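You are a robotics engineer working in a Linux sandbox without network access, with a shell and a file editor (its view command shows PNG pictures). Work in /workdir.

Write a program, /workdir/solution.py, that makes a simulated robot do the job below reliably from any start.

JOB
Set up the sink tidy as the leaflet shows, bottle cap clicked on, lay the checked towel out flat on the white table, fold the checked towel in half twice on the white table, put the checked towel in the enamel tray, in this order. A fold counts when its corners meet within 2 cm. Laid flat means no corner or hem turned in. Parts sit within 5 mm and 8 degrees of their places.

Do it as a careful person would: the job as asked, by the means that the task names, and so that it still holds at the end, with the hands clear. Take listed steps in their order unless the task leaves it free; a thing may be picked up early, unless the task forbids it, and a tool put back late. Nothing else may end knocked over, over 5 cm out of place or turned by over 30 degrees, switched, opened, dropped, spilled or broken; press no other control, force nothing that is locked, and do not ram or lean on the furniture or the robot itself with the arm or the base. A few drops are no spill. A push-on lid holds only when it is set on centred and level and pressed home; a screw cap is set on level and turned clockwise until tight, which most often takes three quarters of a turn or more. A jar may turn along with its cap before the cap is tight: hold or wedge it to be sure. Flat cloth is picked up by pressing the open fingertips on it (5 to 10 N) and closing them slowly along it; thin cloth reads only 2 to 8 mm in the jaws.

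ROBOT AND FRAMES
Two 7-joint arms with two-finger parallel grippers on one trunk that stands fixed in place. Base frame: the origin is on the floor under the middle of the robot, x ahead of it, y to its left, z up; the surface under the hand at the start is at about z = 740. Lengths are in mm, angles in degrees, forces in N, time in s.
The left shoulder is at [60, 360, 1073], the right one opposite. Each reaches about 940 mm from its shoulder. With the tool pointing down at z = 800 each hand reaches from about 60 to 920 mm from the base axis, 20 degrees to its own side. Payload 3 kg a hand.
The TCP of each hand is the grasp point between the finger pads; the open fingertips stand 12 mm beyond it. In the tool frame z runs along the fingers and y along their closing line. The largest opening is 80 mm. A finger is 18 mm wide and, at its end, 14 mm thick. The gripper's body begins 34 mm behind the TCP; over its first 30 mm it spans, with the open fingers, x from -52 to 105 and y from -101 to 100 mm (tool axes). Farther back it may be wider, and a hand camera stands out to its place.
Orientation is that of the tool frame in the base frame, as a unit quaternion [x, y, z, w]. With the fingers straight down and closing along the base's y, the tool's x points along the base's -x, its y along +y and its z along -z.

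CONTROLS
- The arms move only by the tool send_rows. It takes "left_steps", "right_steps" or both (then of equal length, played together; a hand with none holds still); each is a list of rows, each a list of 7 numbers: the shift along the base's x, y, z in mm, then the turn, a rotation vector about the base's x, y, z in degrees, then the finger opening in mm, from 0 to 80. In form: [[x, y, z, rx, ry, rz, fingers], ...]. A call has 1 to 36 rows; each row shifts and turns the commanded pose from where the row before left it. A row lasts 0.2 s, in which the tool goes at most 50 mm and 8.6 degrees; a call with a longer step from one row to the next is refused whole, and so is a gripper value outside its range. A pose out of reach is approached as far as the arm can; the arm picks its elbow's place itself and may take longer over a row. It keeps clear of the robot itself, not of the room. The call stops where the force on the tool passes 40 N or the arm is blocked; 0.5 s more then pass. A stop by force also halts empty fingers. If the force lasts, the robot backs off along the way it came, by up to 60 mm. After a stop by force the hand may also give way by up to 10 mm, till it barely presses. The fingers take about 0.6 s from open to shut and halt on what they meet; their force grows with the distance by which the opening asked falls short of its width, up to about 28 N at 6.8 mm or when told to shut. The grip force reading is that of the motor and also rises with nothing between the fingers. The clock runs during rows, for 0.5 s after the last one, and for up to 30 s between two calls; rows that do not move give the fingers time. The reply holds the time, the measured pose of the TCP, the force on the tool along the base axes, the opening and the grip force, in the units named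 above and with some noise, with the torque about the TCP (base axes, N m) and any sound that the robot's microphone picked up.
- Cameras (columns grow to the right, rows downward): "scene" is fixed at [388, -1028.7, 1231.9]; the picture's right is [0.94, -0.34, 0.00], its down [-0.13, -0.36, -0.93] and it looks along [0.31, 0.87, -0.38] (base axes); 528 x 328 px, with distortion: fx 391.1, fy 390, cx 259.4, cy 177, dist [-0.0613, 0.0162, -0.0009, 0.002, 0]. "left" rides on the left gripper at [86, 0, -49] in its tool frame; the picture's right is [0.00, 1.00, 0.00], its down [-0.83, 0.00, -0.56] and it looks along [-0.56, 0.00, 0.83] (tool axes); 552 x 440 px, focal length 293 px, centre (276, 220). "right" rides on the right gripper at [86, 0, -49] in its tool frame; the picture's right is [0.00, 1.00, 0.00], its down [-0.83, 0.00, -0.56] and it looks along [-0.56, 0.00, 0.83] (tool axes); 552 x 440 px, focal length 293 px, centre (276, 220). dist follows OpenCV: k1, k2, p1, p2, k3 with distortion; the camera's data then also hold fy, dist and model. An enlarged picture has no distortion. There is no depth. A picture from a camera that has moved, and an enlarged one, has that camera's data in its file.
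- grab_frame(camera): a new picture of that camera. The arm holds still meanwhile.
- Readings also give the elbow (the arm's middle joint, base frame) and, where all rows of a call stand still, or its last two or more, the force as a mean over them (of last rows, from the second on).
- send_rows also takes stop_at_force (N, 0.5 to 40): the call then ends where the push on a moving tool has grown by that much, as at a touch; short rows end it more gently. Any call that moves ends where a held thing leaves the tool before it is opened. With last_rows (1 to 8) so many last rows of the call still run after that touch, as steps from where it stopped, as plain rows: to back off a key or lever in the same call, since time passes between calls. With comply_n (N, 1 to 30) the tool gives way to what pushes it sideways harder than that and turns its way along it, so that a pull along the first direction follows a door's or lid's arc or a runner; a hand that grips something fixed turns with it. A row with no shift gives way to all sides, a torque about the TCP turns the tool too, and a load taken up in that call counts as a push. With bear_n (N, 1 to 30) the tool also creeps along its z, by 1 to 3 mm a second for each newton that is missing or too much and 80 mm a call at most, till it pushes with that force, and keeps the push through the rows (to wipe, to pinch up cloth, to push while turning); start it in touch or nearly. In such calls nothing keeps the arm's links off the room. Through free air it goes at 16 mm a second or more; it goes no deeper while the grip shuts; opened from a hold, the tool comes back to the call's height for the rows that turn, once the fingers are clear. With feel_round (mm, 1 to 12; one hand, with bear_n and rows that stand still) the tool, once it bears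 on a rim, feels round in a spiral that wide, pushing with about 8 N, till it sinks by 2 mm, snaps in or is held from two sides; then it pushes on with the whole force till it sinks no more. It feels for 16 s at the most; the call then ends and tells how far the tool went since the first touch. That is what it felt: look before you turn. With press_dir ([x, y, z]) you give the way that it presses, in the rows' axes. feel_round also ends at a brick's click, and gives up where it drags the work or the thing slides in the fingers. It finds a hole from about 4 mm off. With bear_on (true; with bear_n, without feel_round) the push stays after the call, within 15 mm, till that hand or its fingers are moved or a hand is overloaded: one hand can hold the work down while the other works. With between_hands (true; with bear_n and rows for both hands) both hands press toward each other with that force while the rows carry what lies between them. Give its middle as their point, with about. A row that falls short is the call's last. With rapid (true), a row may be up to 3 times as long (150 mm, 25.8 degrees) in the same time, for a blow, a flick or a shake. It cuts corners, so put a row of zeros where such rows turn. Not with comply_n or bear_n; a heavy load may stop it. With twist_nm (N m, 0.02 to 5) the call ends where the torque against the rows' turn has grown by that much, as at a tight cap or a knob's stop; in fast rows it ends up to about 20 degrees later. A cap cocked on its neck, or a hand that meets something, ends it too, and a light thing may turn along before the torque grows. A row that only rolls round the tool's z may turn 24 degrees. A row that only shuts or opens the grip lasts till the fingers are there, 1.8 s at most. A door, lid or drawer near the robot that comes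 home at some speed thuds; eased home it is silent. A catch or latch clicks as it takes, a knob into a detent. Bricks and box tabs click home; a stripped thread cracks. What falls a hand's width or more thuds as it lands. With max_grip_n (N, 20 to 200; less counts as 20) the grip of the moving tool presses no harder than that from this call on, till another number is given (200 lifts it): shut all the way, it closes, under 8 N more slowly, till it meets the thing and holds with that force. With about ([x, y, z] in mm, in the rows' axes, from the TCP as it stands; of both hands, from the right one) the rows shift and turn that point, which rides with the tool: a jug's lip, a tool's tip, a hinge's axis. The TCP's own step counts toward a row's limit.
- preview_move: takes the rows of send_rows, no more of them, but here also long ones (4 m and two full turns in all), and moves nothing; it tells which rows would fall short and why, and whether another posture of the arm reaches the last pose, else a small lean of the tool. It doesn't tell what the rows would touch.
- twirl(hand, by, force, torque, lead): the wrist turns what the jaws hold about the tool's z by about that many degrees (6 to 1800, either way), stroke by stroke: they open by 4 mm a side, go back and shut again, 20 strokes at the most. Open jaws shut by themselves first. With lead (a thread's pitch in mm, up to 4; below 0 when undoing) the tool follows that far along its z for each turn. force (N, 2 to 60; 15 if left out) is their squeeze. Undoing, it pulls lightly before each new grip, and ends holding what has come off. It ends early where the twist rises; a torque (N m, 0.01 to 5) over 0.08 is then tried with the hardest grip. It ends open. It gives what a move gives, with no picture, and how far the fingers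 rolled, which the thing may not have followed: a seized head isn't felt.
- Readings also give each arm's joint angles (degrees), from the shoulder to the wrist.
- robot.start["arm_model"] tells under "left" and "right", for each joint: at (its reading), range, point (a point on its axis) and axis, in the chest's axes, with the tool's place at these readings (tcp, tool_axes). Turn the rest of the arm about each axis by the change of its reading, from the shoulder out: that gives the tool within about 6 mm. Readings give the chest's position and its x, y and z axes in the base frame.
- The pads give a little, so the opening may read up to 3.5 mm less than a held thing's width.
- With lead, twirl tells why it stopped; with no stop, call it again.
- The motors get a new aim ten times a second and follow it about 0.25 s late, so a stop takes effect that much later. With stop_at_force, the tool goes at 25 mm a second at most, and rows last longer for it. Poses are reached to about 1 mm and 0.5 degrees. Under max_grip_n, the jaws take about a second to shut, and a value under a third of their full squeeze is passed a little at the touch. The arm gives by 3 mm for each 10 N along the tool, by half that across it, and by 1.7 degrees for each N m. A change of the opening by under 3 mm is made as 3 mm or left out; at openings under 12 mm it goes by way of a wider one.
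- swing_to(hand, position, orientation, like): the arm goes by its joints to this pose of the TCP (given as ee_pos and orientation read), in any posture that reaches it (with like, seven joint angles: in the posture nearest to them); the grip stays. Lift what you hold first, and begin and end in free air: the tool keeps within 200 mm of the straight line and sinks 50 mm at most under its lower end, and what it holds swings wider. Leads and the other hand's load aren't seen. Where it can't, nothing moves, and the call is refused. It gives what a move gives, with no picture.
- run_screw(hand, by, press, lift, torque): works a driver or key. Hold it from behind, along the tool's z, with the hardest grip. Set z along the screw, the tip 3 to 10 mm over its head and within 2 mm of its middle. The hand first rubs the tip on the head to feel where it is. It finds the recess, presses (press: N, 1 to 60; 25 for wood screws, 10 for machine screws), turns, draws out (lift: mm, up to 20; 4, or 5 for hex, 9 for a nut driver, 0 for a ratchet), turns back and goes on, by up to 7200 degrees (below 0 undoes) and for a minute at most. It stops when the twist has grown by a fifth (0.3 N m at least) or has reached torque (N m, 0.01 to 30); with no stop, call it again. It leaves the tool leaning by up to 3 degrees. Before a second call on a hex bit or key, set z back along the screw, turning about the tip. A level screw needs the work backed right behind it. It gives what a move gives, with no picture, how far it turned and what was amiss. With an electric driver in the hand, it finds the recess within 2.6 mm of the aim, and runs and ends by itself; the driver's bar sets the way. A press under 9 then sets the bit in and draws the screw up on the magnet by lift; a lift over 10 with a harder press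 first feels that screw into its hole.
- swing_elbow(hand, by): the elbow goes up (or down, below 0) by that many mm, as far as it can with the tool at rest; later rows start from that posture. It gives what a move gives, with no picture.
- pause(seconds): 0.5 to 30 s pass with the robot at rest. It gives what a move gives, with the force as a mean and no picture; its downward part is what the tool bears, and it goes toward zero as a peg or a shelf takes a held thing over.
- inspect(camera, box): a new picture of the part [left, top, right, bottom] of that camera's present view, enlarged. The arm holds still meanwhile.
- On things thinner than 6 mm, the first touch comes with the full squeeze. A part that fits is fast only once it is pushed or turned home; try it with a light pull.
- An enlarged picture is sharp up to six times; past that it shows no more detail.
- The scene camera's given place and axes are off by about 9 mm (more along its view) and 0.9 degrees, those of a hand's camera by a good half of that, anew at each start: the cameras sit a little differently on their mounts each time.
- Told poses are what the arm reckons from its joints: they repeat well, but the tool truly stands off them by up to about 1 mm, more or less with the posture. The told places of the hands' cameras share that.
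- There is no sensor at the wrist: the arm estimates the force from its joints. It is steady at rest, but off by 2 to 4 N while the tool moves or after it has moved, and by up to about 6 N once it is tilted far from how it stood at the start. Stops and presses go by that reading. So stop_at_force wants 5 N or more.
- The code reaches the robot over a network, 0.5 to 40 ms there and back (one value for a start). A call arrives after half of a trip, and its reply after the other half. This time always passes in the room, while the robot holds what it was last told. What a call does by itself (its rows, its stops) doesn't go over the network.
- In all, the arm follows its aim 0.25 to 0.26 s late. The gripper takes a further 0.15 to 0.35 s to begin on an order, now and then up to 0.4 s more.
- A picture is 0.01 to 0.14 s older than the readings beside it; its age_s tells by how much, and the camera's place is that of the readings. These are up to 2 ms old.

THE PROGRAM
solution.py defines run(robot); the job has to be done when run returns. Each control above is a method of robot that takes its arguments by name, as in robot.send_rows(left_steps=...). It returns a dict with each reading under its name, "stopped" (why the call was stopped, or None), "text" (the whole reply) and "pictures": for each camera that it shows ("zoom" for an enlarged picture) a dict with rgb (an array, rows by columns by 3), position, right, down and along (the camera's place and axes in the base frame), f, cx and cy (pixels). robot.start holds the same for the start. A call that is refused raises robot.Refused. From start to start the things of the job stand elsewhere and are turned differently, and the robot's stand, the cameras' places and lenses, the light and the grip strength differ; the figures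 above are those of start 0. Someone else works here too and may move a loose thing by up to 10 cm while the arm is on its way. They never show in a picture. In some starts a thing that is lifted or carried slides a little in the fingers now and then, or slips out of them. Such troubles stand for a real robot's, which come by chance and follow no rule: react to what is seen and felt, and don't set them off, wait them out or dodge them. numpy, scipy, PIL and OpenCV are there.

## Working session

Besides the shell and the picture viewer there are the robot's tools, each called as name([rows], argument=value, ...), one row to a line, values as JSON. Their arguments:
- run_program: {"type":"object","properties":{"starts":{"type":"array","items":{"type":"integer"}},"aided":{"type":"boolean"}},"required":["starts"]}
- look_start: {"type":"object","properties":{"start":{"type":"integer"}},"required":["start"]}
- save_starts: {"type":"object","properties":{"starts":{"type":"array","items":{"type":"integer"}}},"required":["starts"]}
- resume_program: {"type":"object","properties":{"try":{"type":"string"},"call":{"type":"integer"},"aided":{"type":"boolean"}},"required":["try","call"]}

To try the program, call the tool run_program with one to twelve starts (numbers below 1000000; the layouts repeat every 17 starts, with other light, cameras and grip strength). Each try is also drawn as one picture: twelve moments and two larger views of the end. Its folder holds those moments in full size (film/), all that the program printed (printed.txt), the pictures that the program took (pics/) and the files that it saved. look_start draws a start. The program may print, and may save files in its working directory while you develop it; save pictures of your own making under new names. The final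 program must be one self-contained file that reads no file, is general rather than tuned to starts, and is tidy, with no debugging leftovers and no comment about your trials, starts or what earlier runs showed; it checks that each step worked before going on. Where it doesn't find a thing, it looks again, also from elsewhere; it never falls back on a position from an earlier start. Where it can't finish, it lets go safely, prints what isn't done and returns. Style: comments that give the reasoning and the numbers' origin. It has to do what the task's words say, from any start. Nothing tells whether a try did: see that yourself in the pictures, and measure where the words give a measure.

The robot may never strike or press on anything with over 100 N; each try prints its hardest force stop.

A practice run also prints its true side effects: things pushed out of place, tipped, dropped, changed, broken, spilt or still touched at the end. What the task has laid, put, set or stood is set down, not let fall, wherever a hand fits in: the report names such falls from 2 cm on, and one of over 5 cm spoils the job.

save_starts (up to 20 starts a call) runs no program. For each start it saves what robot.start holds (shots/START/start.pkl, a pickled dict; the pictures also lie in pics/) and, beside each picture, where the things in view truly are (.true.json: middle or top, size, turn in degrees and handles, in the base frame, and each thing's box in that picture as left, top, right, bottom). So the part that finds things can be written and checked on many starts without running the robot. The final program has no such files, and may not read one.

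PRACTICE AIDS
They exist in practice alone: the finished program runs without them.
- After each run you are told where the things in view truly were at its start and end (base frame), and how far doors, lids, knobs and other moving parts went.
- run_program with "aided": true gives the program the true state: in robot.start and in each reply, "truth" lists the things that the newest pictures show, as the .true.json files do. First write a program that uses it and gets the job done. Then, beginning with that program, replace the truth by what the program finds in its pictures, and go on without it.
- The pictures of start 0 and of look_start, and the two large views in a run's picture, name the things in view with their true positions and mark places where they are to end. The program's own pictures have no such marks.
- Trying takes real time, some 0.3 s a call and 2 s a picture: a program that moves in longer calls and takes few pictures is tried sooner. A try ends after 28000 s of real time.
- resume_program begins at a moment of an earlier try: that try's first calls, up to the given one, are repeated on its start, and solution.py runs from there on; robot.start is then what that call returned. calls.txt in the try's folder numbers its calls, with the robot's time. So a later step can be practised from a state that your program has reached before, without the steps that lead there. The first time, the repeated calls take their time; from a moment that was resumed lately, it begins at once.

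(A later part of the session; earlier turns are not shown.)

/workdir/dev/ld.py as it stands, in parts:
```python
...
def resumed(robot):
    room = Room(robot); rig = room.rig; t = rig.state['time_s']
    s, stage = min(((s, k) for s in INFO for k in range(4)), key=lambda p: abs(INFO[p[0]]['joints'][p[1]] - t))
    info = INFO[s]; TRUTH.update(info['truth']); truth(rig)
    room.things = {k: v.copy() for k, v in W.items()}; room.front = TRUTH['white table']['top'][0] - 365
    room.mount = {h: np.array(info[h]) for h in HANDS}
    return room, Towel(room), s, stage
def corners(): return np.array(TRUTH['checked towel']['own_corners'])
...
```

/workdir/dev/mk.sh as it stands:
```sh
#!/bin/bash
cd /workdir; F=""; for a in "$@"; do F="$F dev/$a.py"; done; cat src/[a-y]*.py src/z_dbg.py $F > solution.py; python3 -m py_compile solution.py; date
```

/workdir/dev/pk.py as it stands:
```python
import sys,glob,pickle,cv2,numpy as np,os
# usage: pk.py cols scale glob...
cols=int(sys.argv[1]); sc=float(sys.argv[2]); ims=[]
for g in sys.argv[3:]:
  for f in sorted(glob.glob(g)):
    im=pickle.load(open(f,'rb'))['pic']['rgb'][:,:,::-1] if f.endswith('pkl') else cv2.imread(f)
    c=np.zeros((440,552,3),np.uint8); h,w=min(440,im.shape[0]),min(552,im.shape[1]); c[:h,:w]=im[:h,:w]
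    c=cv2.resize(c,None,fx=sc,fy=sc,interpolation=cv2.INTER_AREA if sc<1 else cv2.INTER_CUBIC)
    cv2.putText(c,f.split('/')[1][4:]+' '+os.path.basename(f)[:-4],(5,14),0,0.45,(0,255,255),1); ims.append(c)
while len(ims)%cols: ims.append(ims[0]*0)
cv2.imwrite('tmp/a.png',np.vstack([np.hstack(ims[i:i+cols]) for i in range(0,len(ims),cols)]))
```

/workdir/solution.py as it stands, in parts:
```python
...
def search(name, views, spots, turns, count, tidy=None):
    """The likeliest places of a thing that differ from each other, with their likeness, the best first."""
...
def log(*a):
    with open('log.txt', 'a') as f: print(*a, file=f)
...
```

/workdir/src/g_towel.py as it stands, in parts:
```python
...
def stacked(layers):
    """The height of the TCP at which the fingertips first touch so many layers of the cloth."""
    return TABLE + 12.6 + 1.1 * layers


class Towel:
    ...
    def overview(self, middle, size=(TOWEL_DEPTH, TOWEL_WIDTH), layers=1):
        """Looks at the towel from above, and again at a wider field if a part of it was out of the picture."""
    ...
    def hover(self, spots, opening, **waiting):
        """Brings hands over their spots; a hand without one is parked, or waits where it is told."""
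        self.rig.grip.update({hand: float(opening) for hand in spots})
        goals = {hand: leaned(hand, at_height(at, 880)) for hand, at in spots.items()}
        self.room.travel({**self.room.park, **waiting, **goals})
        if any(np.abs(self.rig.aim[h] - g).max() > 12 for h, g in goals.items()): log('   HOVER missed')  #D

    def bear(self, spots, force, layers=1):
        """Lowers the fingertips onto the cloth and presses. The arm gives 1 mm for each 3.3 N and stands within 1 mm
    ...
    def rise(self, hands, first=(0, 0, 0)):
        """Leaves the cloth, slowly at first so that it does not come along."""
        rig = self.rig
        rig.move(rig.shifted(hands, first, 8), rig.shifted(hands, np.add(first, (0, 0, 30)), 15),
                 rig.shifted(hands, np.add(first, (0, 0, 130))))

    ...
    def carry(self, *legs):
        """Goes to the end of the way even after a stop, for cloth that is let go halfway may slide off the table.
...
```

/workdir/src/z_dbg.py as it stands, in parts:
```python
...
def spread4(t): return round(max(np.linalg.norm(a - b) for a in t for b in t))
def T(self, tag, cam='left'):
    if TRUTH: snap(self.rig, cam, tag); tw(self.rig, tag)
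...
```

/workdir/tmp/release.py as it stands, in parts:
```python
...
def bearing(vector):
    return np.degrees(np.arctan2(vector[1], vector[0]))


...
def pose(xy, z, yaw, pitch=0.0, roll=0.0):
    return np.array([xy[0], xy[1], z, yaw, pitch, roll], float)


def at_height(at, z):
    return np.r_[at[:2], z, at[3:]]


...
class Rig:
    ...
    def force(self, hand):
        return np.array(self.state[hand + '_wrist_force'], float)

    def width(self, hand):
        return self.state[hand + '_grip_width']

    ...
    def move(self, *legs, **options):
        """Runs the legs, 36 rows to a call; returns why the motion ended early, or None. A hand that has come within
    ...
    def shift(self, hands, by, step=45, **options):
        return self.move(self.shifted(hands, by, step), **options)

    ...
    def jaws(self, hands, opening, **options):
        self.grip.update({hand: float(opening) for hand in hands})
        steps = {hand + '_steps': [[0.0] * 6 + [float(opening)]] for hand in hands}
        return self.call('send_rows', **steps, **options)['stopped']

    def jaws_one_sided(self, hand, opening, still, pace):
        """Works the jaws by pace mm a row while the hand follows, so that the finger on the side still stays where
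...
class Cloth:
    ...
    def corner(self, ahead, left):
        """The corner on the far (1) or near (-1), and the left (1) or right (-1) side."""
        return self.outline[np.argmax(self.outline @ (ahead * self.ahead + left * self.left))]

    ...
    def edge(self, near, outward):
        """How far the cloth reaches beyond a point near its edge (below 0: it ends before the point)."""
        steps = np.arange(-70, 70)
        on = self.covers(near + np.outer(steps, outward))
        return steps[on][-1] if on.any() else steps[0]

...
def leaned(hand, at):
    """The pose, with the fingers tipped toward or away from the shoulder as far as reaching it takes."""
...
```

```bash
cd /workdir; grep -E "towel|bear" runs/056_start75/log.txt | cut -c1-160; ls runs/056_start75; python3 dev/pk.py 3 1 runs/056_start75/00[2-6]*.pkl
```

```text
  [453] towel before [[401, -144, 742], [398, -141, 741], [403, -140, 747], [399, -143, 746]] 760.0 0.27 sides [4, 8, 5, 5] spread 8 w 23.8 80.1
  [462] towel run [[401, -144, 742], [398, -141, 741], [403, -140, 747], [399, -143, 746]] 760.0 0.27 sides [4, 8, 5, 5] spread 8 w 80.1 80.1
   bear 9 [[1.1], [3.7], [6.6], [8.2]] [751.6]
  [476] towel shut [[402, -142, 742], [399, -139, 741], [400, -130, 747], [401, -141, 747]] 777.0 0.25 sides [4, 11, 11, 5] spread 13 w 2.0 80.1
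  [478] towel lifted [[407, -140, 742], [405, -137, 741], [403, -122, 746], [406, -139, 747]] 790.0 0.25 sides [4, 16, 17, 5] spread 19 w 1.7 80.1
  [491] towel cross_load [[425, 193, 746], [421, 197, 745], [422, 221, 750], [427, 197, 752]] 774.0 0.26 sides [6, 25, 25, 7] spread 28 w 80.1 80.1
001_before.pkl
002_run.pkl
003_shut.pkl
004_lifted.pkl
005_cross_load.pkl
calls.txt
film
film.png
log.txt
pics
printed.txt
solution.py
```

View /workdir/tmp/a.png

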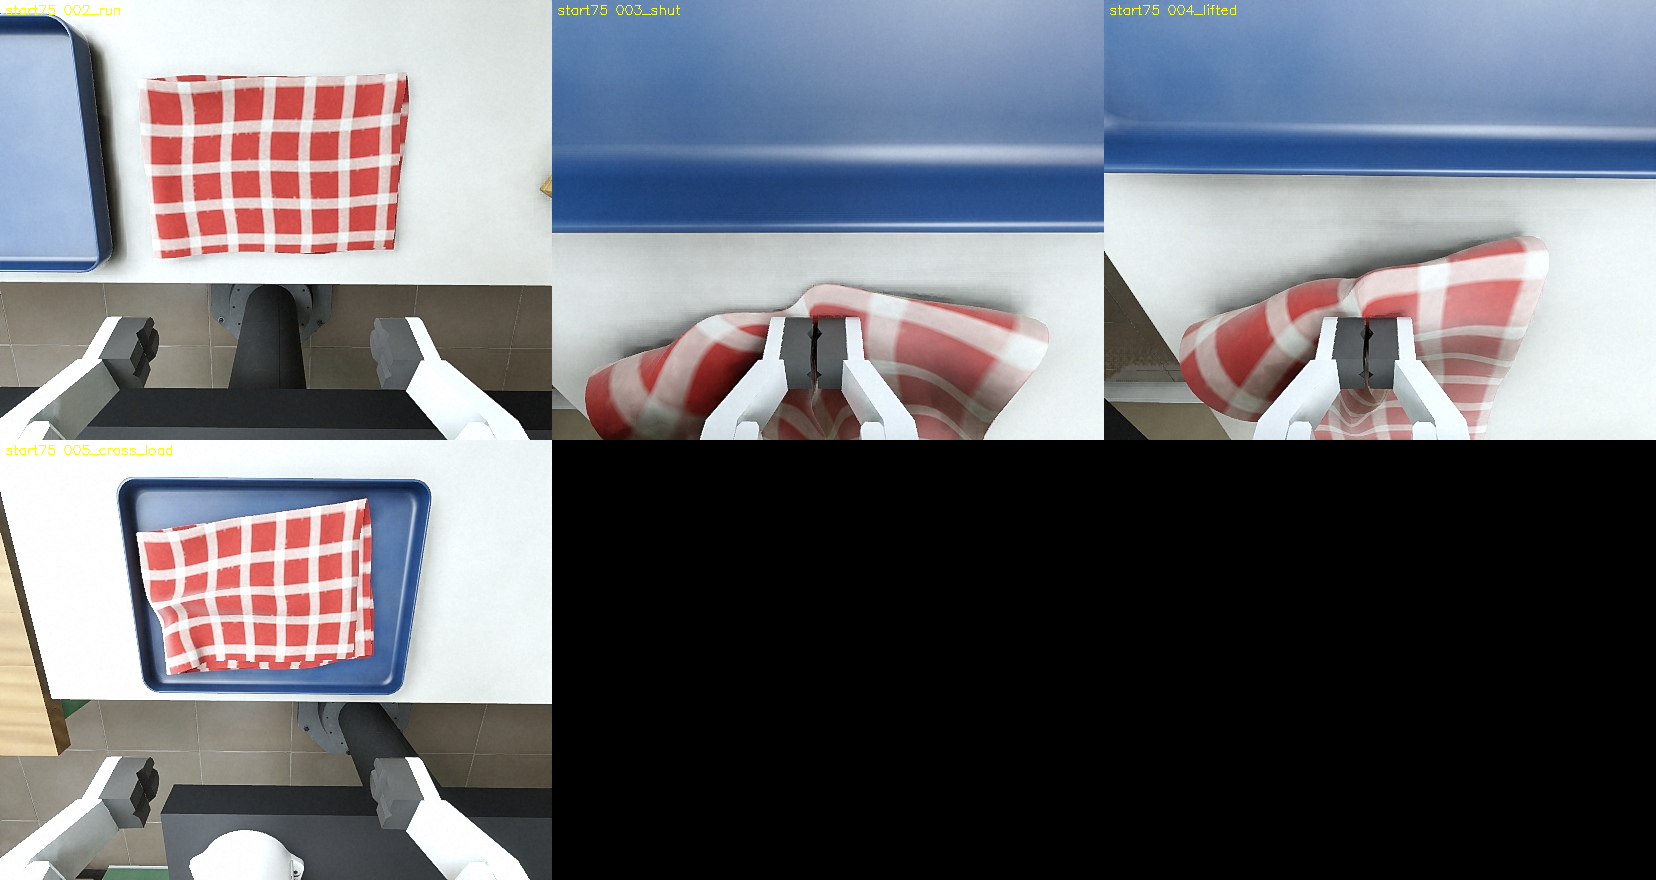

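```bash
cd /workdir; python3 - <<'EOF'
import glob,re,ast,numpy as np
for d in sorted(glob.glob('runs/0[3-5]*_start*')):
    if d[5:8]>='053': continue
    try: L=open(d+'/log.txt').read().split('\n')
    except: continue
    def cor(l):
        m=re.search(r'(\[\[.*?\]\])',l); return np.array(ast.literal_eval(m.group(1))) if m else None
    idx=[i for i,l in enumerate(L) if re.search(r'towel (tube2?) ',l)]
    if not idx: continue
    i=idx[-1]
    b=[cor(l) for l in L[:i] if 'towel' in l and cor(l) is not None][-1]
    seq=[l for l in L[i:] if 'towel' in l and cor(l) is not None][:3]
    src=open(d+'/solution.py').read() if glob.glob(d+'/solution.py') else ''
    v=re.findall(r"'tube': (\([^)]*\))",'\n'.join(L)) or re.findall(r"tube2?=(\([^)]*\))",src)
    out=[]
    for l in seq:
        a=cor(l); out.append((((a-a[1])-(b-b[1]))[[2,3],1].tolist(), (re.findall(r' w ([\d.]+)',l) or [''])[0]))
    print(d[5:],v[-1:],'spread',round(max(np.linalg.norm(p-q) for p in b for q in b)),out)
EOF
```

```text
043_start7 ['(40, 60, 8)'] spread 136 [([-5, -9], ''), ([-164, -143], ''), ([-203, -157], '')]
045_start0 ['(40, 60)'] spread 275 [([-15, 0], '0.0')]
045_start1 ['(40, 60)'] spread 310 [([-16, 0], '0.0')]
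045_start11 ['(40, 60)'] spread 277 [([-19, 0], '0.0')]
045_start13 ['(40, 60)'] spread 259 [([-3, 0], '0.0')]
045_start15 ['(40, 60)'] spread 75 [([-2, -2], '1.9')]
045_start16 ['(40, 60)'] spread 293 [([-20, 0], '0.0')]
045_start2 ['(40, 60)'] spread 31 [([0, 0], '2.0')]
045_start3 ['(40, 60)'] spread 280 [([-10, 0], '7.0')]
045_start6 ['(40, 60)'] spread 266 [([0, 0], '50.2')]
045_start8 ['(40, 60)'] spread 286 [([-28, 0], '0.0')]
045_start9 ['(40, 60)'] spread 299 [([-25, 0], '0.0')]
046_start0 ['(40, 60)'] spread 284 [([2, -15], '8.0'), ([198, 188], '4.6'), ([209, 198], '80.2')]
046_start1 ['(40, 60)'] spread 260 [([-2, -1], '0.0')]
046_start10 ['(40, 60)'] spread 124 [([-3, -2], '7.0'), ([4, -7], '2.9'), ([3, -8], '79.7')]
046_start11 ['(40, 60)'] spread 136 [([0, 0], '0.0')]
046_start13 ['(40, 60)'] spread 98 [([0, 0], '7.3'), ([-89, -163], '3.4'), ([-89, -163], '80.1')]
046_start14 ['(40, 60)'] spread 72 [([0, 0], '0.0')]
046_start16 ['(40, 60)'] spread 17 [([3, 3], '7.7'), ([-55, -75], '3.4'), ([-55, -75], '79.7')]
046_start4 ['(40, 60)'] spread 51 [([0, 0], '0.0')]
046_start5 ['(40, 60)'] spread 203 [([-3, -5], '7.8'), ([62, 201], '3.0'), ([64, 202], '79.9')]
046_start7 ['(40, 60)'] spread 90 [([0, 0], '0.0')]
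046_start8 ['(40, 60)'] spread 186 [([0, -1], '0.0')]
046_start9 ['(40, 60)'] spread 64 [([0, 0], '0.0')]
047_start1 ['(46, 56)'] spread 27 [([2, 0], '4.6'), ([24, 20], '4.4'), ([24, 21], '80.0')]
047_start12 ['(46, 56)'] spread 15 [([3, 1], '6.2'), ([8, 6], '4.1'), ([8, 6], '80.0')]
047_start13 ['(46, 56)'] spread 48 [([0, 0], '7.5'), ([19, 17], '3.6'), ([20, 18], '80.1')]
047_start15 ['(46, 56)'] spread 22 [([-1, -1], '3.8'), ([9, 11], '3.8'), ([9, 11], '79.4')]
047_start16 ['(46, 56)'] spread 52 [([2, 1], '7.0'), ([11, 23], '3.6'), ([11, 23], '79.9')]
047_start2 ['(46, 56)'] spread 28 [([-2, -1], '7.8'), ([7, 3], '4.3'), ([7, 2], '80.0')]
047_start3 ['(46, 56)'] spread 37 [([1, 0], '6.3'), ([7, 5], '4.3'), ([7, 5], '79.7')]
047_start4 ['(46, 56)'] spread 40 [([0, 0], '7.0'), ([6, 6], '6.3'), ([6, 6], '80.1')]
047_start6 ['(46, 56)'] spread 36 [([0, 0], '6.5'), ([18, 12], '3.8'), ([18, 12], '80.0')]
047_start7 ['(46, 56)'] spread 21 [([6, 0], '8.4'), ([31, 27], '3.2'), ([30, 27], '79.7')]
047_start8 ['(46, 56)'] spread 96 [([1, 0], '7.7'), ([-72, 20], '5.8'), ([-72, 20], '79.6')]
047_start9 ['(46, 56)'] spread 33 [([0, 0], '3.6'), ([15, 14], '3.6'), ([15, 14], '79.8')]
048_start0 ['(24, 36)'] spread 385 [([-3, 0], '2.3'), ([75, 7], '2.3'), ([75, 7], '79.8')]
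048_start10 ['(24, 36)'] spread 9 [([0, 0], '10.9'), ([15, 4], '10.2'), ([15, 4], '80.0')]
048_start11 ['(24, 36)'] spread 306 [([-2, 0], '2.3'), ([-16, 15], '2.3'), ([-16, 14], '79.4')]
048_start13 ['(32, 44)'] spread 40 [([0, 0], '5.7'), ([6, 3], '4.7'), ([6, 3], '80.1')]
048_start14 ['(32, 44)'] spread 48 [([0, 1], '8.4'), ([15, 16], '3.6'), ([16, 17], '80.0')]
048_start16 ['(32, 44)'] spread 41 [([0, -1], '7.7'), ([4, -1], '2.2'), ([4, -1], '79.9')]
048_start2 ['(24, 36)'] spread 25 [([0, -1], '7.0'), ([11, 7], '2.3'), ([11, 7], '80.0')]
048_start4 ['(32, 44)'] spread 42 [([0, 0], '6.6'), ([14, 5], '2.4'), ([14, 5], '79.4')]
048_start5 ['(32, 44)'] spread 391 [([-11, 0], '5.2'), ([160, 107], '2.2'), ([174, 110], '79.9')]
048_start6 ['(32, 44)'] spread 31 [([1, 0], '7.4'), ([8, 1], '2.3'), ([7, 0], '79.6')]
048_start9 ['(24, 36)'] spread 18 [([0, 0], '3.4'), ([8, 8], '3.1'), ([7, 7], '80.1')]
049_start0 ['(24, 36)'] spread 9 [([0, 0], '10.6'), ([14, 5], '7.6'), ([14, 5], '80.2')]
049_start1 ['(24, 36)'] spread 13 [([2, 0], '9.7'), ([17, 5], '8.2'), ([17, 5], '80.0')]
049_start11 ['(16, 30)'] spread 35 [([0, -1], '7.2'), ([2, -2], '2.3'), ([1, -2], '79.8')]
049_start12 ['(32, 44)'] spread 14 [([-1, 0], '3.3'), ([1, 1], '3.2'), ([1, 1], '79.9')]
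049_start14 ['(32, 44)'] spread 26 [([0, 1], '5.9'), ([11, 8], '3.1'), ([11, 9], '80.0')]
049_start15 ['(32, 44)'] spread 14 [([0, 1], '9.7'), ([18, 9], '3.5'), ([18, 9], '79.9')]
049_start16 ['(32, 44)'] spread 31 [([0, 0], '9.1'), ([6, 7], '3.6'), ([6, 7], '79.7')]
049_start3 ['(24, 36)'] spread 34 [([0, 0], '2.3'), ([5, 6], '2.2'), ([5, 6], '79.9')]
049_start5 ['(24, 36)'] spread 37 [([-1, 0], '7.0'), ([4, 7], '3.0'), ([4, 7], '79.5')]
049_start6 ['(16, 30)'] spread 43 [([0, -1], '4.9'), ([10, -2], '2.1'), ([10, -1], '79.4')]
049_start7 ['(16, 30)'] spread 14 [([1, 1], '7.0'), ([7, 1], '1.9'), ([7, 2], '79.9')]
049_start8 ['(16, 30)'] spread 25 [([0, 0], '5.1')]
050_start0 ['(28, 40)'] spread 16 [([1, 0], '8.4'), ([13, 11], '3.4'), ([13, 11], '80.2')]
050_start10 ['(28, 40)'] spread 15 [([0, -1], '9.6'), ([17, 7], '3.8'), ([17, 7], '80.0')]
050_start11 ['(28, 40)'] spread 16 [([1, -1], '7.6'), ([17, 7], '2.7'), ([17, 6], '79.8')]
050_start12 ['(28, 40)'] spread 15 [([1, 0], '7.6'), ([15, 14], '3.4'), ([15, 14], '80.0')]
050_start16 ['(28, 40)'] spread 21 [([0, 0], '39.8')]
050_start2 ['(28, 40)'] spread 14 [([1, 1], '11.3'), ([12, 4], '9.8'), ([12, 4], '80.0')]
050_start3 ['(28, 40)'] spread 18 [([0, -1], '6.5'), ([11, 5], '4.3'), ([12, 6], '79.9')]
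050_start4 ['(28, 40)'] spread 18 [([0, 0], '3.1'), ([15, 7], '3.1'), ([15, 7], '80.1')]
050_start5 ['(28, 40)'] spread 14 [([0, 0], '6.3'), ([10, 10], '3.0'), ([10, 10], '79.5')]
050_start6 ['(28, 40)'] spread 11 [([0, -1], '7.2'), ([18, 5], '3.6'), ([18, 4], '80.0')]
050_start9 ['(28, 40)'] spread 19 [([4, 2], '5.3'), ([16, 12], '3.1'), ([17, 12], '79.5')]
```

```bash
cd /workdir; cat >> dev/ld.py <<'EOF'
def line_load(self, inner, opening, force, roll, lane=0, layers=2):
    rig = self.rig; start, ahead, left = self.packet; tray = self.room.things['tray']
    start = start + lane * ahead
    length = 250 + self.cloth.edge(start + 250 * left, left)
    at = lambda xy, z, step: {'left': leaned('left', pose(xy, z, bearing(ahead))), 'step': step}
    hold = start + (length - inner) * left
    spot = {'left': at(hold + opening / 2 * left, stacked(0), 0)['left'] - np.r_[np.zeros(5), roll]}
    self.hover(spot, opening); self.bear(spot, force, layers); T(self, 'borne')
    rig.jaws_one_sided('left', 0, -left, 6); w = [rig.width('left')]; T(self, 'shut')
    rig.move(at(hold + 5 * left, 790, 10)); w.append(rig.width('left')); T(self, 'lifted')
    end = tray[:2] + lane * ahead + (length / 2 - inner + 20) * left
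    self.carry(at(hold + 25 * left, 806, 10)); T(self, 'high')
    self.carry(at(end - 60 * left, 806, 16), at(end, 776, 10)); w.append(rig.width('left'))
    rig.jaws(['left'], 30)
    self.rise(['left'], (*(12 * left), 4))
    self.overview(tray[:2], (270, 360), 5)
    return w
cross_load = line_load
EOF
echo "V = (9, 24, 10, 7)" > dev/v.py; dev/mk.sh info055 ld v
```

```text
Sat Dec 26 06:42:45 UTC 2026
```

resume_program(try="055_start75", call=231, aided=true)

```text
start 75: the program ran to its end; ended at 496 s after 21 calls; force stops 0; side effects: none; picture: runs/057_start75/film.png
truly, at the start (base frame, mm): sink tidy middle [502.0, -379.0, 756.0], turned -31.0 degrees; dish sponge middle [674.0, -426.0, 769.0], turned 11.0 degrees; brush cup middle [532.0, -203.0, 773.0], turned -119.0 degrees; pot brush middle [433.0, -514.0, 790.0], turned 130.0 degrees; soap bottle middle [699.0, -209.0, 797.0], turned -104.0 degrees; bottle cap middle [743.0, -335.0, 753.0], turned -171.0 degrees; checked towel middle [579.0, 33.0, 753.0], its own corners [[400.0, -35.0, 741.0], [715.0, -116.0, 741.0], [758.0, 95.0, 746.0], [443.0, 183.0, 741.0]], 39% lying open; white table top [725.0, 20.0, 740.0], turned 90.0 degrees; towel tray top [568.0, 336.0, 744.0], turned -77.0 degrees; enamel tray middle [568.0, 336.0, 754.0], turned -77.0 degrees
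truly, at the end (base frame, mm): sink tidy middle [502.0, -379.0, 756.0], turned -31.0 degrees; dish sponge middle [521.0, -347.0, 775.0], turned -31.0 degrees; brush cup middle [461.0, -372.0, 779.0], turned -140.0 degrees; pot brush middle [460.0, -371.0, 800.0], turned 149.0 degrees; soap bottle middle [527.0, -413.0, 803.0], turned -33.0 degrees; bottle cap middle [527.0, -413.0, 860.0], turned 172.0 degrees; checked towel middle [492.0, 352.0, 747.0], its own corners [[414.0, 222.0, 746.0], [411.0, 227.0, 745.0], [412.0, 238.0, 750.0], [413.0, 222.0, 751.0]], 26% lying open; white table top [725.0, 20.0, 740.0], turned 90.0 degrees; towel tray top [496.0, 337.0, 744.0], turned 0.0 degrees; enamel tray middle [496.0, 337.0, 754.0], turned 0.0 degrees
75 (9, 24, 10, 7) [8.1, 2.0, 2.2] before 8 after 17 shift [[0, -2, 0], [-4, 10, -1], [1, -3, 1]]
```

```bash
cd /workdir; d=$(ls -d runs/0*_start75 | tail -1); grep -E "towel|bear" $d/log.txt | cut -c1-160; python3 dev/pk.py 3 1 $d/00[3-7]*.pkl
```

```text
  [453] towel before [[401, -144, 742], [398, -141, 741], [403, -140, 747], [399, -143, 746]] 760.0 0.27 sides [4, 8, 5, 5] spread 8 w 23.8 80.1
  [462] towel run [[401, -144, 742], [398, -141, 741], [403, -140, 747], [399, -143, 746]] 760.0 0.27 sides [4, 8, 5, 5] spread 8 w 80.1 80.1
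   bear 10 [[7.4], [10.0]] [751.3]
  [474] towel borne [[401, -144, 742], [398, -141, 741], [403, -140, 747], [399, -143, 746]] 760.0 0.27 sides [4, 8, 5, 5] spread 8 w 24.4 80.1
  [476] towel shut [[400, -146, 742], [398, -143, 741], [398, -129, 747], [399, -145, 749]] 767.0 0.26 sides [4, 15, 16, 7] spread 18 w 8.1 80.1
  [478] towel lifted [[400, -139, 742], [397, -136, 741], [398, -122, 747], [399, -138, 749]] 782.0 0.25 sides [4, 15, 16, 7] spread 18 w 2.0 80.1
  [479] towel high [[401, -113, 742], [398, -110, 741], [399, -95, 747], [400, -112, 749]] 798.0 0.25 sides [4, 16, 17, 7] spread 19 w 2.0 80.1
  [496] towel line_load [[414, 222, 746], [411, 227, 745], [412, 238, 750], [413, 222, 751]] 763.0 0.26 sides [6, 12, 16, 5] spread 17 w 80.1 80.1
```

View /workdir/tmp/a.png

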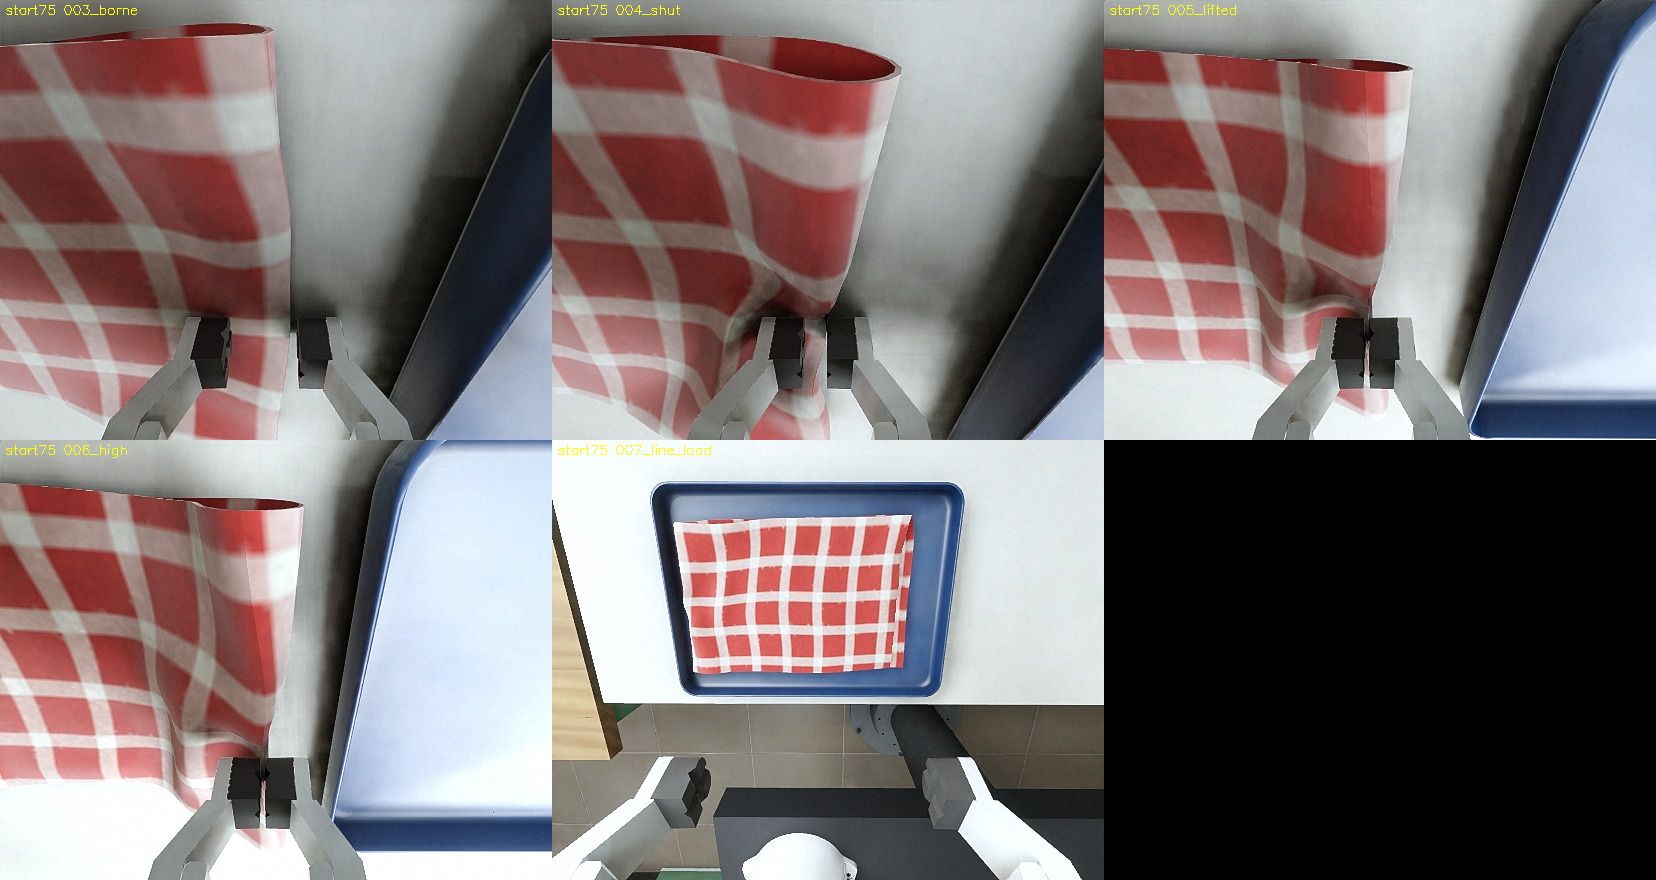

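```bash
cd /workdir; cat > dev/v.py <<'EOF'
def wipe(self, s, lane, force, way, floor, opening=0, yaw=None):
    rig = self.rig; c = corners(); start, ahead, left = self.packet
    xy = c[2, :2] + s * left + lane * ahead
    spot = {'left': leaned('left', pose(xy, 760, bearing(left) - 180 if yaw is None else yaw))}
    self.hover(spot, opening)
    if force > 0: self.bear(spot, force, 4 + floor / 1.1)
    else: rig.move({'left': at_height(spot['left'], 790)}, {'left': at_height(spot['left'], stacked(4) + floor - force), 'step': 8})
    z = rig.aim['left'][2]
    rig.shift(['left'], (*(-way * left), 0), 4); rig.shift(['left'], (0, 0, 30), 10); rig.shift(['left'], (0, 0, 90)); T(self, 'wiped')
    a = corners(); print('wipe', s, lane, force, way, 'z', round(z, 1), (a - c).astype(int).tolist(), spread4(a))
def run(robot):
    room, towel, s, stage = resumed(robot); rig = room.rig
    T(towel, 'before'); c = corners()
    towel.overview(c[1, :2] + [88, 128], (230, 320), 4); cl = towel.cloth
    towel.packet = (cl.corner(-1, -1) + 84 * cl.ahead, cl.ahead, cl.left)
    c = corners(); b = c - c[1]
    w = line_load(towel, 16, 30, 8, 2)
    c = corners(); a = c - c[1]
    print(s, w, 'before', spread4(b), 'after', spread4(a), 'shift', (a - b)[[0, 2, 3]].astype(int).tolist())
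    wipe(towel, 50, 60, -1.0, 25, 4)
    wipe(towel, 50, 60, 1.5, 8, 4)
    wipe(towel, 40, 60, 6, 8, 4)
    towel.overview(room.things['tray'][:2], (270, 360), 5)
EOF
dev/mk.sh info055 ld v
```

```text
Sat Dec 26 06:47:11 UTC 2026
```

resume_program(try="055_start75", call=231, aided=true)

```text
start 75: the program ran to its end; ended at 546 s after 55 calls; force stops 0; side effects: none; picture: runs/058_start75/film.png
truly, at the start (base frame, mm): sink tidy middle [502.0, -379.0, 756.0], turned -31.0 degrees; dish sponge middle [674.0, -426.0, 769.0], turned 11.0 degrees; brush cup middle [532.0, -203.0, 773.0], turned -119.0 degrees; pot brush middle [433.0, -514.0, 790.0], turned 130.0 degrees; soap bottle middle [699.0, -209.0, 797.0], turned -104.0 degrees; bottle cap middle [743.0, -335.0, 753.0], turned -171.0 degrees; checked towel middle [579.0, 33.0, 753.0], its own corners [[400.0, -35.0, 741.0], [715.0, -116.0, 741.0], [758.0, 95.0, 746.0], [443.0, 183.0, 741.0]], 39% lying open; white table top [725.0, 20.0, 740.0], turned 90.0 degrees; towel tray top [568.0, 336.0, 744.0], turned -77.0 degrees; enamel tray middle [568.0, 336.0, 754.0], turned -77.0 degrees
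truly, at the end (base frame, mm): sink tidy middle [502.0, -379.0, 756.0], turned -31.0 degrees; dish sponge middle [521.0, -347.0, 775.0], turned -31.0 degrees; brush cup middle [461.0, -372.0, 779.0], turned -140.0 degrees; pot brush middle [460.0, -371.0, 800.0], turned 149.0 degrees; soap bottle middle [527.0, -413.0, 803.0], turned -33.0 degrees; bottle cap middle [527.0, -413.0, 860.0], turned 172.0 degrees; checked towel middle [481.0, -24.0, 743.0], its own corners [[401.0, -151.0, 742.0], [398.0, -148.0, 741.0], [403.0, -146.0, 747.0], [400.0, -150.0, 746.0]], 26% lying open; white table top [725.0, 20.0, 740.0], turned 90.0 degrees; towel tray top [497.0, 332.0, 744.0], turned 0.0 degrees; enamel tray middle [497.0, 332.0, 754.0], turned 0.0 degrees
75 [0.0, 0.0, 0.0] before 8 after 8 shift [[0, 0, 0], [0, 1, 0], [0, 0, 0]]
wipe 50 60 -1.0 25 z 762.0 [[0, 0, 0], [0, 0, 0], [0, 0, 0], [0, 0, 0]] 8
wipe 50 60 1.5 8 z 757.8 [[0, 0, 0], [0, 0, 0], [0, 0, 0], [0, 0, 0]] 8
wipe 40 60 6 8 z 756.5 [[0, -7, 0], [0, -7, 0], [0, -7, 0], [1, -7, 0]] 8
```

```bash
cd /workdir; d=$(ls -d runs/0*_start75 | tail -1); grep -E "towel|bear" $d/log.txt | cut -c1-160; python3 dev/pk.py 3 1 $d/00[3-7]*.pkl $d/011*.pkl
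```

```text
  [453] towel before [[401, -144, 742], [398, -141, 741], [403, -140, 747], [399, -143, 746]] 760.0 0.27 sides [4, 8, 5, 5] spread 8 w 23.8 80.1
  [462] towel run [[401, -144, 742], [398, -141, 741], [403, -140, 747], [399, -143, 746]] 760.0 0.27 sides [4, 8, 5, 5] spread 8 w 80.1 80.1
   bear 8 [[2.8], [6.0]] [751.9]
  [474] towel borne [[401, -144, 742], [398, -141, 741], [403, -140, 747], [399, -143, 746]] 760.0 0.27 sides [4, 8, 5, 5] spread 8 w 30.2 80.1
  [481] towel shut [[401, -144, 742], [398, -141, 741], [403, -139, 747], [399, -143, 746]] 763.0 0.26 sides [4, 8, 6, 5] spread 8 w 0.0 80.1
  [482] towel lifted [[401, -144, 742], [398, -141, 741], [403, -139, 747], [399, -143, 746]] 760.0 0.26 sides [4, 8, 6, 5] spread 8 w 0.0 80.1
  [484] towel high [[401, -144, 742], [398, -141, 741], [403, -139, 747], [399, -143, 746]] 760.0 0.26 sides [4, 8, 6, 5] spread 8 w 0.0 80.1
  [501] towel line_load [[401, -144, 742], [398, -141, 741], [403, -139, 747], [399, -143, 746]] 760.0 0.26 sides [4, 8, 6, 5] spread 8 w 80.1 80.1
  [505] towel line_load [[401, -144, 742], [398, -141, 741], [403, -139, 747], [399, -143, 746]] 760.0 0.26 sides [4, 8, 6, 5] spread 8 w 80.1 80.1
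  [516] towel wiped [[401, -144, 742], [398, -141, 741], [403, -139, 747], [399, -143, 746]] 760.0 0.26 sides [4, 8, 6, 5] spread 8 w 0.0 80.1
   bear 1.5 [[-3.4], [-3.9], [-3.9], [-3.0]] [757.8]
  [527] towel wiped [[401, -144, 742], [398, -141, 741], [403, -139, 747], [399, -143, 746]] 760.0 0.26 sides [4, 8, 6, 5] spread 8 w 0.0 80.1
   bear 6 [[-3.3], [-1.1], [-0.3], [0.8]] [756.5]
  [538] towel wiped [[401, -151, 742], [398, -148, 741], [403, -146, 747], [400, -150, 746]] 760.0 0.26 sides [4, 8, 5, 4] spread 8 w 0.0 80.1
  [542] towel run [[401, -151, 742], [398, -148, 741], [403, -146, 747], [400, -150, 746]] 760.0 0.26 sides [4, 8, 5, 4] spread 8 w 79.8 80.1
  [546] towel run [[401, -151, 742], [398, -148, 741], [403, -146, 747], [400, -150, 746]] 760.0 0.26 sides [4, 8, 5, 4] spread 8 w 79.8 80.1
```

View /workdir/tmp/a.png

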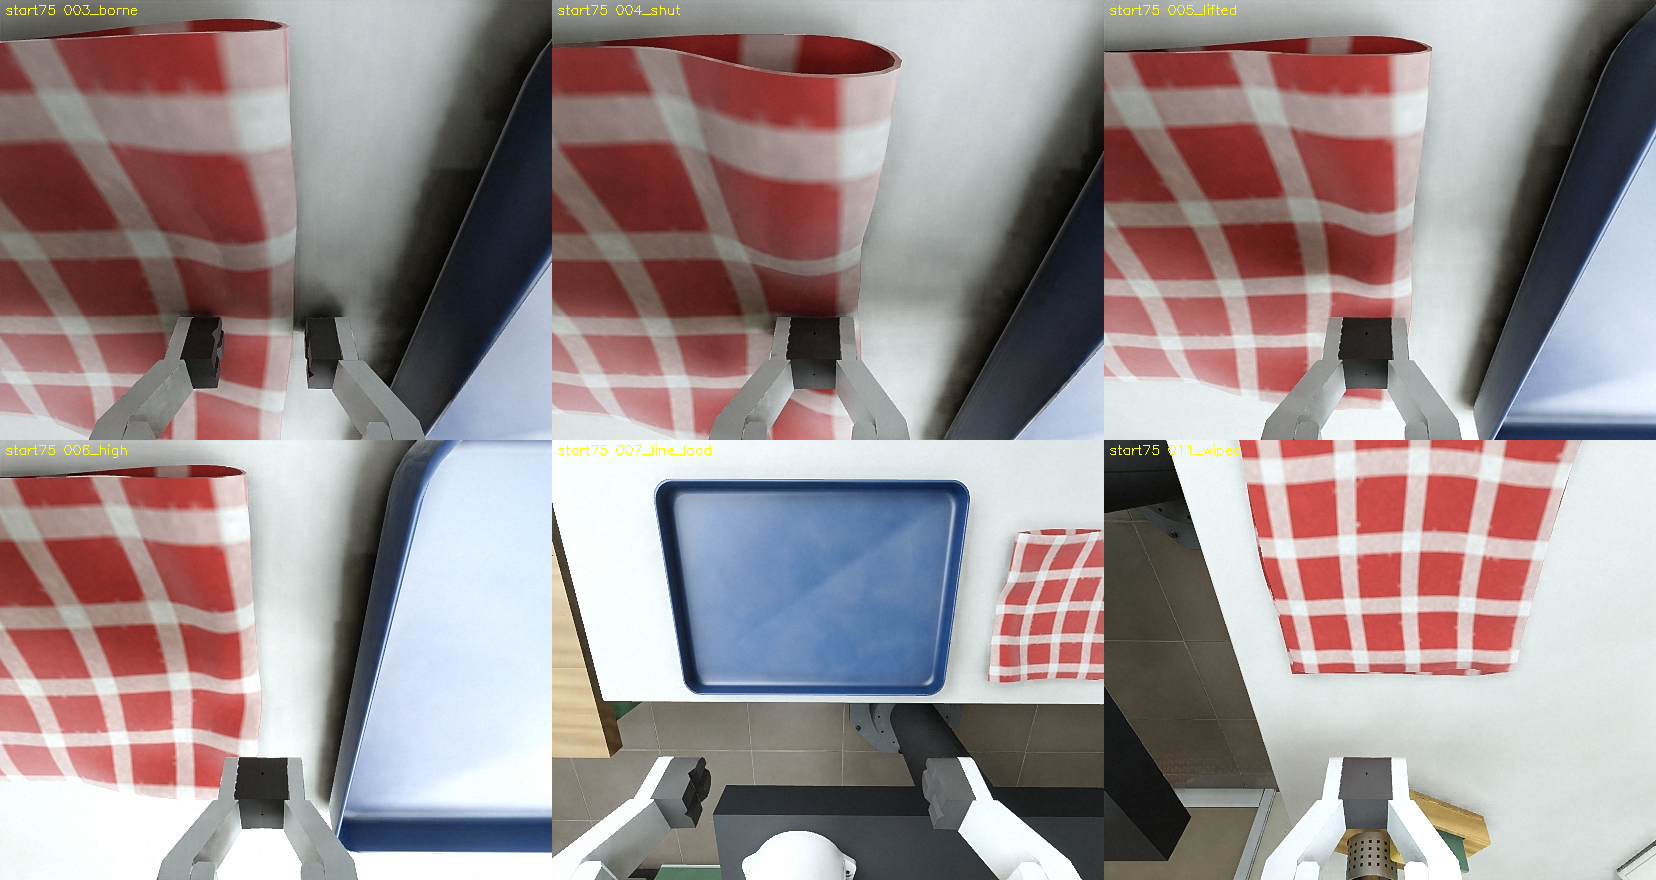

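```bash
cd /workdir; cat > dev/v.py <<'EOF'
def roll_load(self, inner, opening, roll, r, h0, h1, lane=0):
    rig = self.rig; start, ahead, left = self.packet; tray = self.room.things['tray']
    start = start + lane * ahead
    length = 250 + self.cloth.edge(start + 250 * left, left)
    at = lambda xy, z, step: {'left': leaned('left', pose(xy, z, bearing(ahead))), 'step': step}
    hold = start + (length - inner) * left
    def spot(back, z, step): return {'left': at(hold + (opening / 2 + back) * left, z, 0)['left'] - np.r_[np.zeros(5), roll], 'step': step}
    self.hover({'left': spot(r, 760, 0)['left']}, opening)
    rig.move(spot(r, 815, 45), spot(r, 785, 15), spot(r, stacked(0) + h0, 5)); T(self, 'touch')
    rig.move(spot(0, stacked(0) + h1, 3)); T(self, 'rolled')
    rig.move(spot(0, stacked(4) - 4.5, 2)); T(self, 'borne'); log('   force', rig.force('left'))
    rig.jaws_one_sided('left', 0, -left, 6); w = [rig.width('left')]; T(self, 'shut')
    rig.move(at(hold + 5 * left, 790, 10)); w.append(rig.width('left')); T(self, 'lifted')
    end = tray[:2] + lane * ahead + (length / 2 - inner + 10) * left
    self.carry(at(hold + 25 * left, 806, 10), at(end - 60 * left, 806, 16), at(end, 776, 10)); w.append(rig.width('left'))
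    rig.jaws(['left'], 30)
    self.rise(['left'], (*(12 * left), 4))
    self.overview(tray[:2], (270, 360), 5)
    return w
def run(robot):
    room, towel, s, stage = resumed(robot); rig = room.rig
    T(towel, 'before'); c = corners()
    towel.overview(c[1, :2] + [88, 128], (230, 320), 4); cl = towel.cloth
    towel.packet = (cl.corner(-1, -1) + 84 * cl.ahead, cl.ahead, cl.left)
    c = corners(); b = c - c[1]
    w = roll_load(towel, *V)
    c = corners(); a = c - c[1]
    print(s, V, w, 'before', spread4(b), 'after', spread4(a), 'shift', (a - b)[[0, 2, 3]].astype(int).tolist())
EOF
echo "V = (34, 44, 2, 16, 12, 7)" > dev/w.py
dev/mk.sh info055 ld v w
```

```text
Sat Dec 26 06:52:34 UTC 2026
```

resume_program(try="055_start75", call=231, aided=true)

```text
start 75: the program ran to its end; ended at 502 s after 21 calls; force stops 0; side effects: none; picture: runs/059_start75/film.png
truly, at the start (base frame, mm): sink tidy middle [502.0, -379.0, 756.0], turned -31.0 degrees; dish sponge middle [674.0, -426.0, 769.0], turned 11.0 degrees; brush cup middle [532.0, -203.0, 773.0], turned -119.0 degrees; pot brush middle [433.0, -514.0, 790.0], turned 130.0 degrees; soap bottle middle [699.0, -209.0, 797.0], turned -104.0 degrees; bottle cap middle [743.0, -335.0, 753.0], turned -171.0 degrees; checked towel middle [579.0, 33.0, 753.0], its own corners [[400.0, -35.0, 741.0], [715.0, -116.0, 741.0], [758.0, 95.0, 746.0], [443.0, 183.0, 741.0]], 39% lying open; white table top [725.0, 20.0, 740.0], turned 90.0 degrees; towel tray top [568.0, 336.0, 744.0], turned -77.0 degrees; enamel tray middle [568.0, 336.0, 754.0], turned -77.0 degrees
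truly, at the end (base frame, mm): sink tidy middle [502.0, -379.0, 756.0], turned -31.0 degrees; dish sponge middle [521.0, -347.0, 775.0], turned -31.0 degrees; brush cup middle [461.0, -372.0, 779.0], turned -140.0 degrees; pot brush middle [460.0, -371.0, 800.0], turned 149.0 degrees; soap bottle middle [527.0, -413.0, 803.0], turned -33.0 degrees; bottle cap middle [527.0, -413.0, 860.0], turned 172.0 degrees; checked towel middle [488.0, 325.0, 747.0], its own corners [[399.0, 200.0, 747.0], [397.0, 201.0, 745.0], [404.0, 215.0, 751.0], [402.0, 205.0, 752.0]], 27% lying open; white table top [725.0, 20.0, 740.0], turned 90.0 degrees; towel tray top [496.0, 319.0, 744.0], turned 0.0 degrees; enamel tray middle [496.0, 319.0, 754.0], turned 0.0 degrees
75 (34, 44, 2, 16, 12, 7) [6.2, 3.4, 3.4] before 8 after 17 shift [[-1, 2, 1], [2, 13, 0], [4, 6, 2]]
```

```bash
cd /workdir; d=$(ls -d runs/0*_start75 | tail -1); grep -E "towel|bear|force" $d/log.txt | cut -c1-160; python3 dev/pk.py 3 0.9 $d/00[3-8]*.pkl
```

```text
  [453] towel before [[401, -144, 742], [398, -141, 741], [403, -140, 747], [399, -143, 746]] 760.0 0.27 sides [4, 8, 5, 5] spread 8 w 23.8 80.1
  [462] towel run [[401, -144, 742], [398, -141, 741], [403, -140, 747], [399, -143, 746]] 760.0 0.27 sides [4, 8, 5, 5] spread 8 w 80.1 80.1
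  [472] towel touch [[401, -144, 742], [398, -141, 741], [403, -140, 747], [399, -143, 746]] 760.0 0.27 sides [4, 8, 5, 5] spread 8 w 44.0 80.1
  [474] towel rolled [[401, -144, 742], [398, -141, 741], [403, -140, 747], [399, -143, 746]] 760.0 0.27 sides [4, 8, 5, 5] spread 8 w 44.0 80.1
  [475] towel borne [[401, -144, 742], [398, -141, 741], [403, -140, 747], [399, -143, 746]] 760.0 0.27 sides [4, 8, 5, 5] spread 8 w 44.0 80.1
   force [-2.8  1.8  4.1]
  [483] towel shut [[400, -144, 742], [398, -141, 741], [402, -139, 747], [399, -143, 746]] 798.0 0.24 sides [4, 7, 5, 4] spread 7 w 6.2 80.1
  [484] towel lifted [[400, -138, 742], [397, -135, 741], [403, -128, 747], [399, -136, 748]] 807.0 0.23 sides [4, 11, 9, 6] spread 12 w 3.4 80.1
  [502] towel roll_load [[399, 200, 747], [397, 201, 745], [404, 215, 751], [402, 205, 752]] 764.0 0.27 sides [3, 17, 10, 8] spread 17 w 80.1 80.1
```

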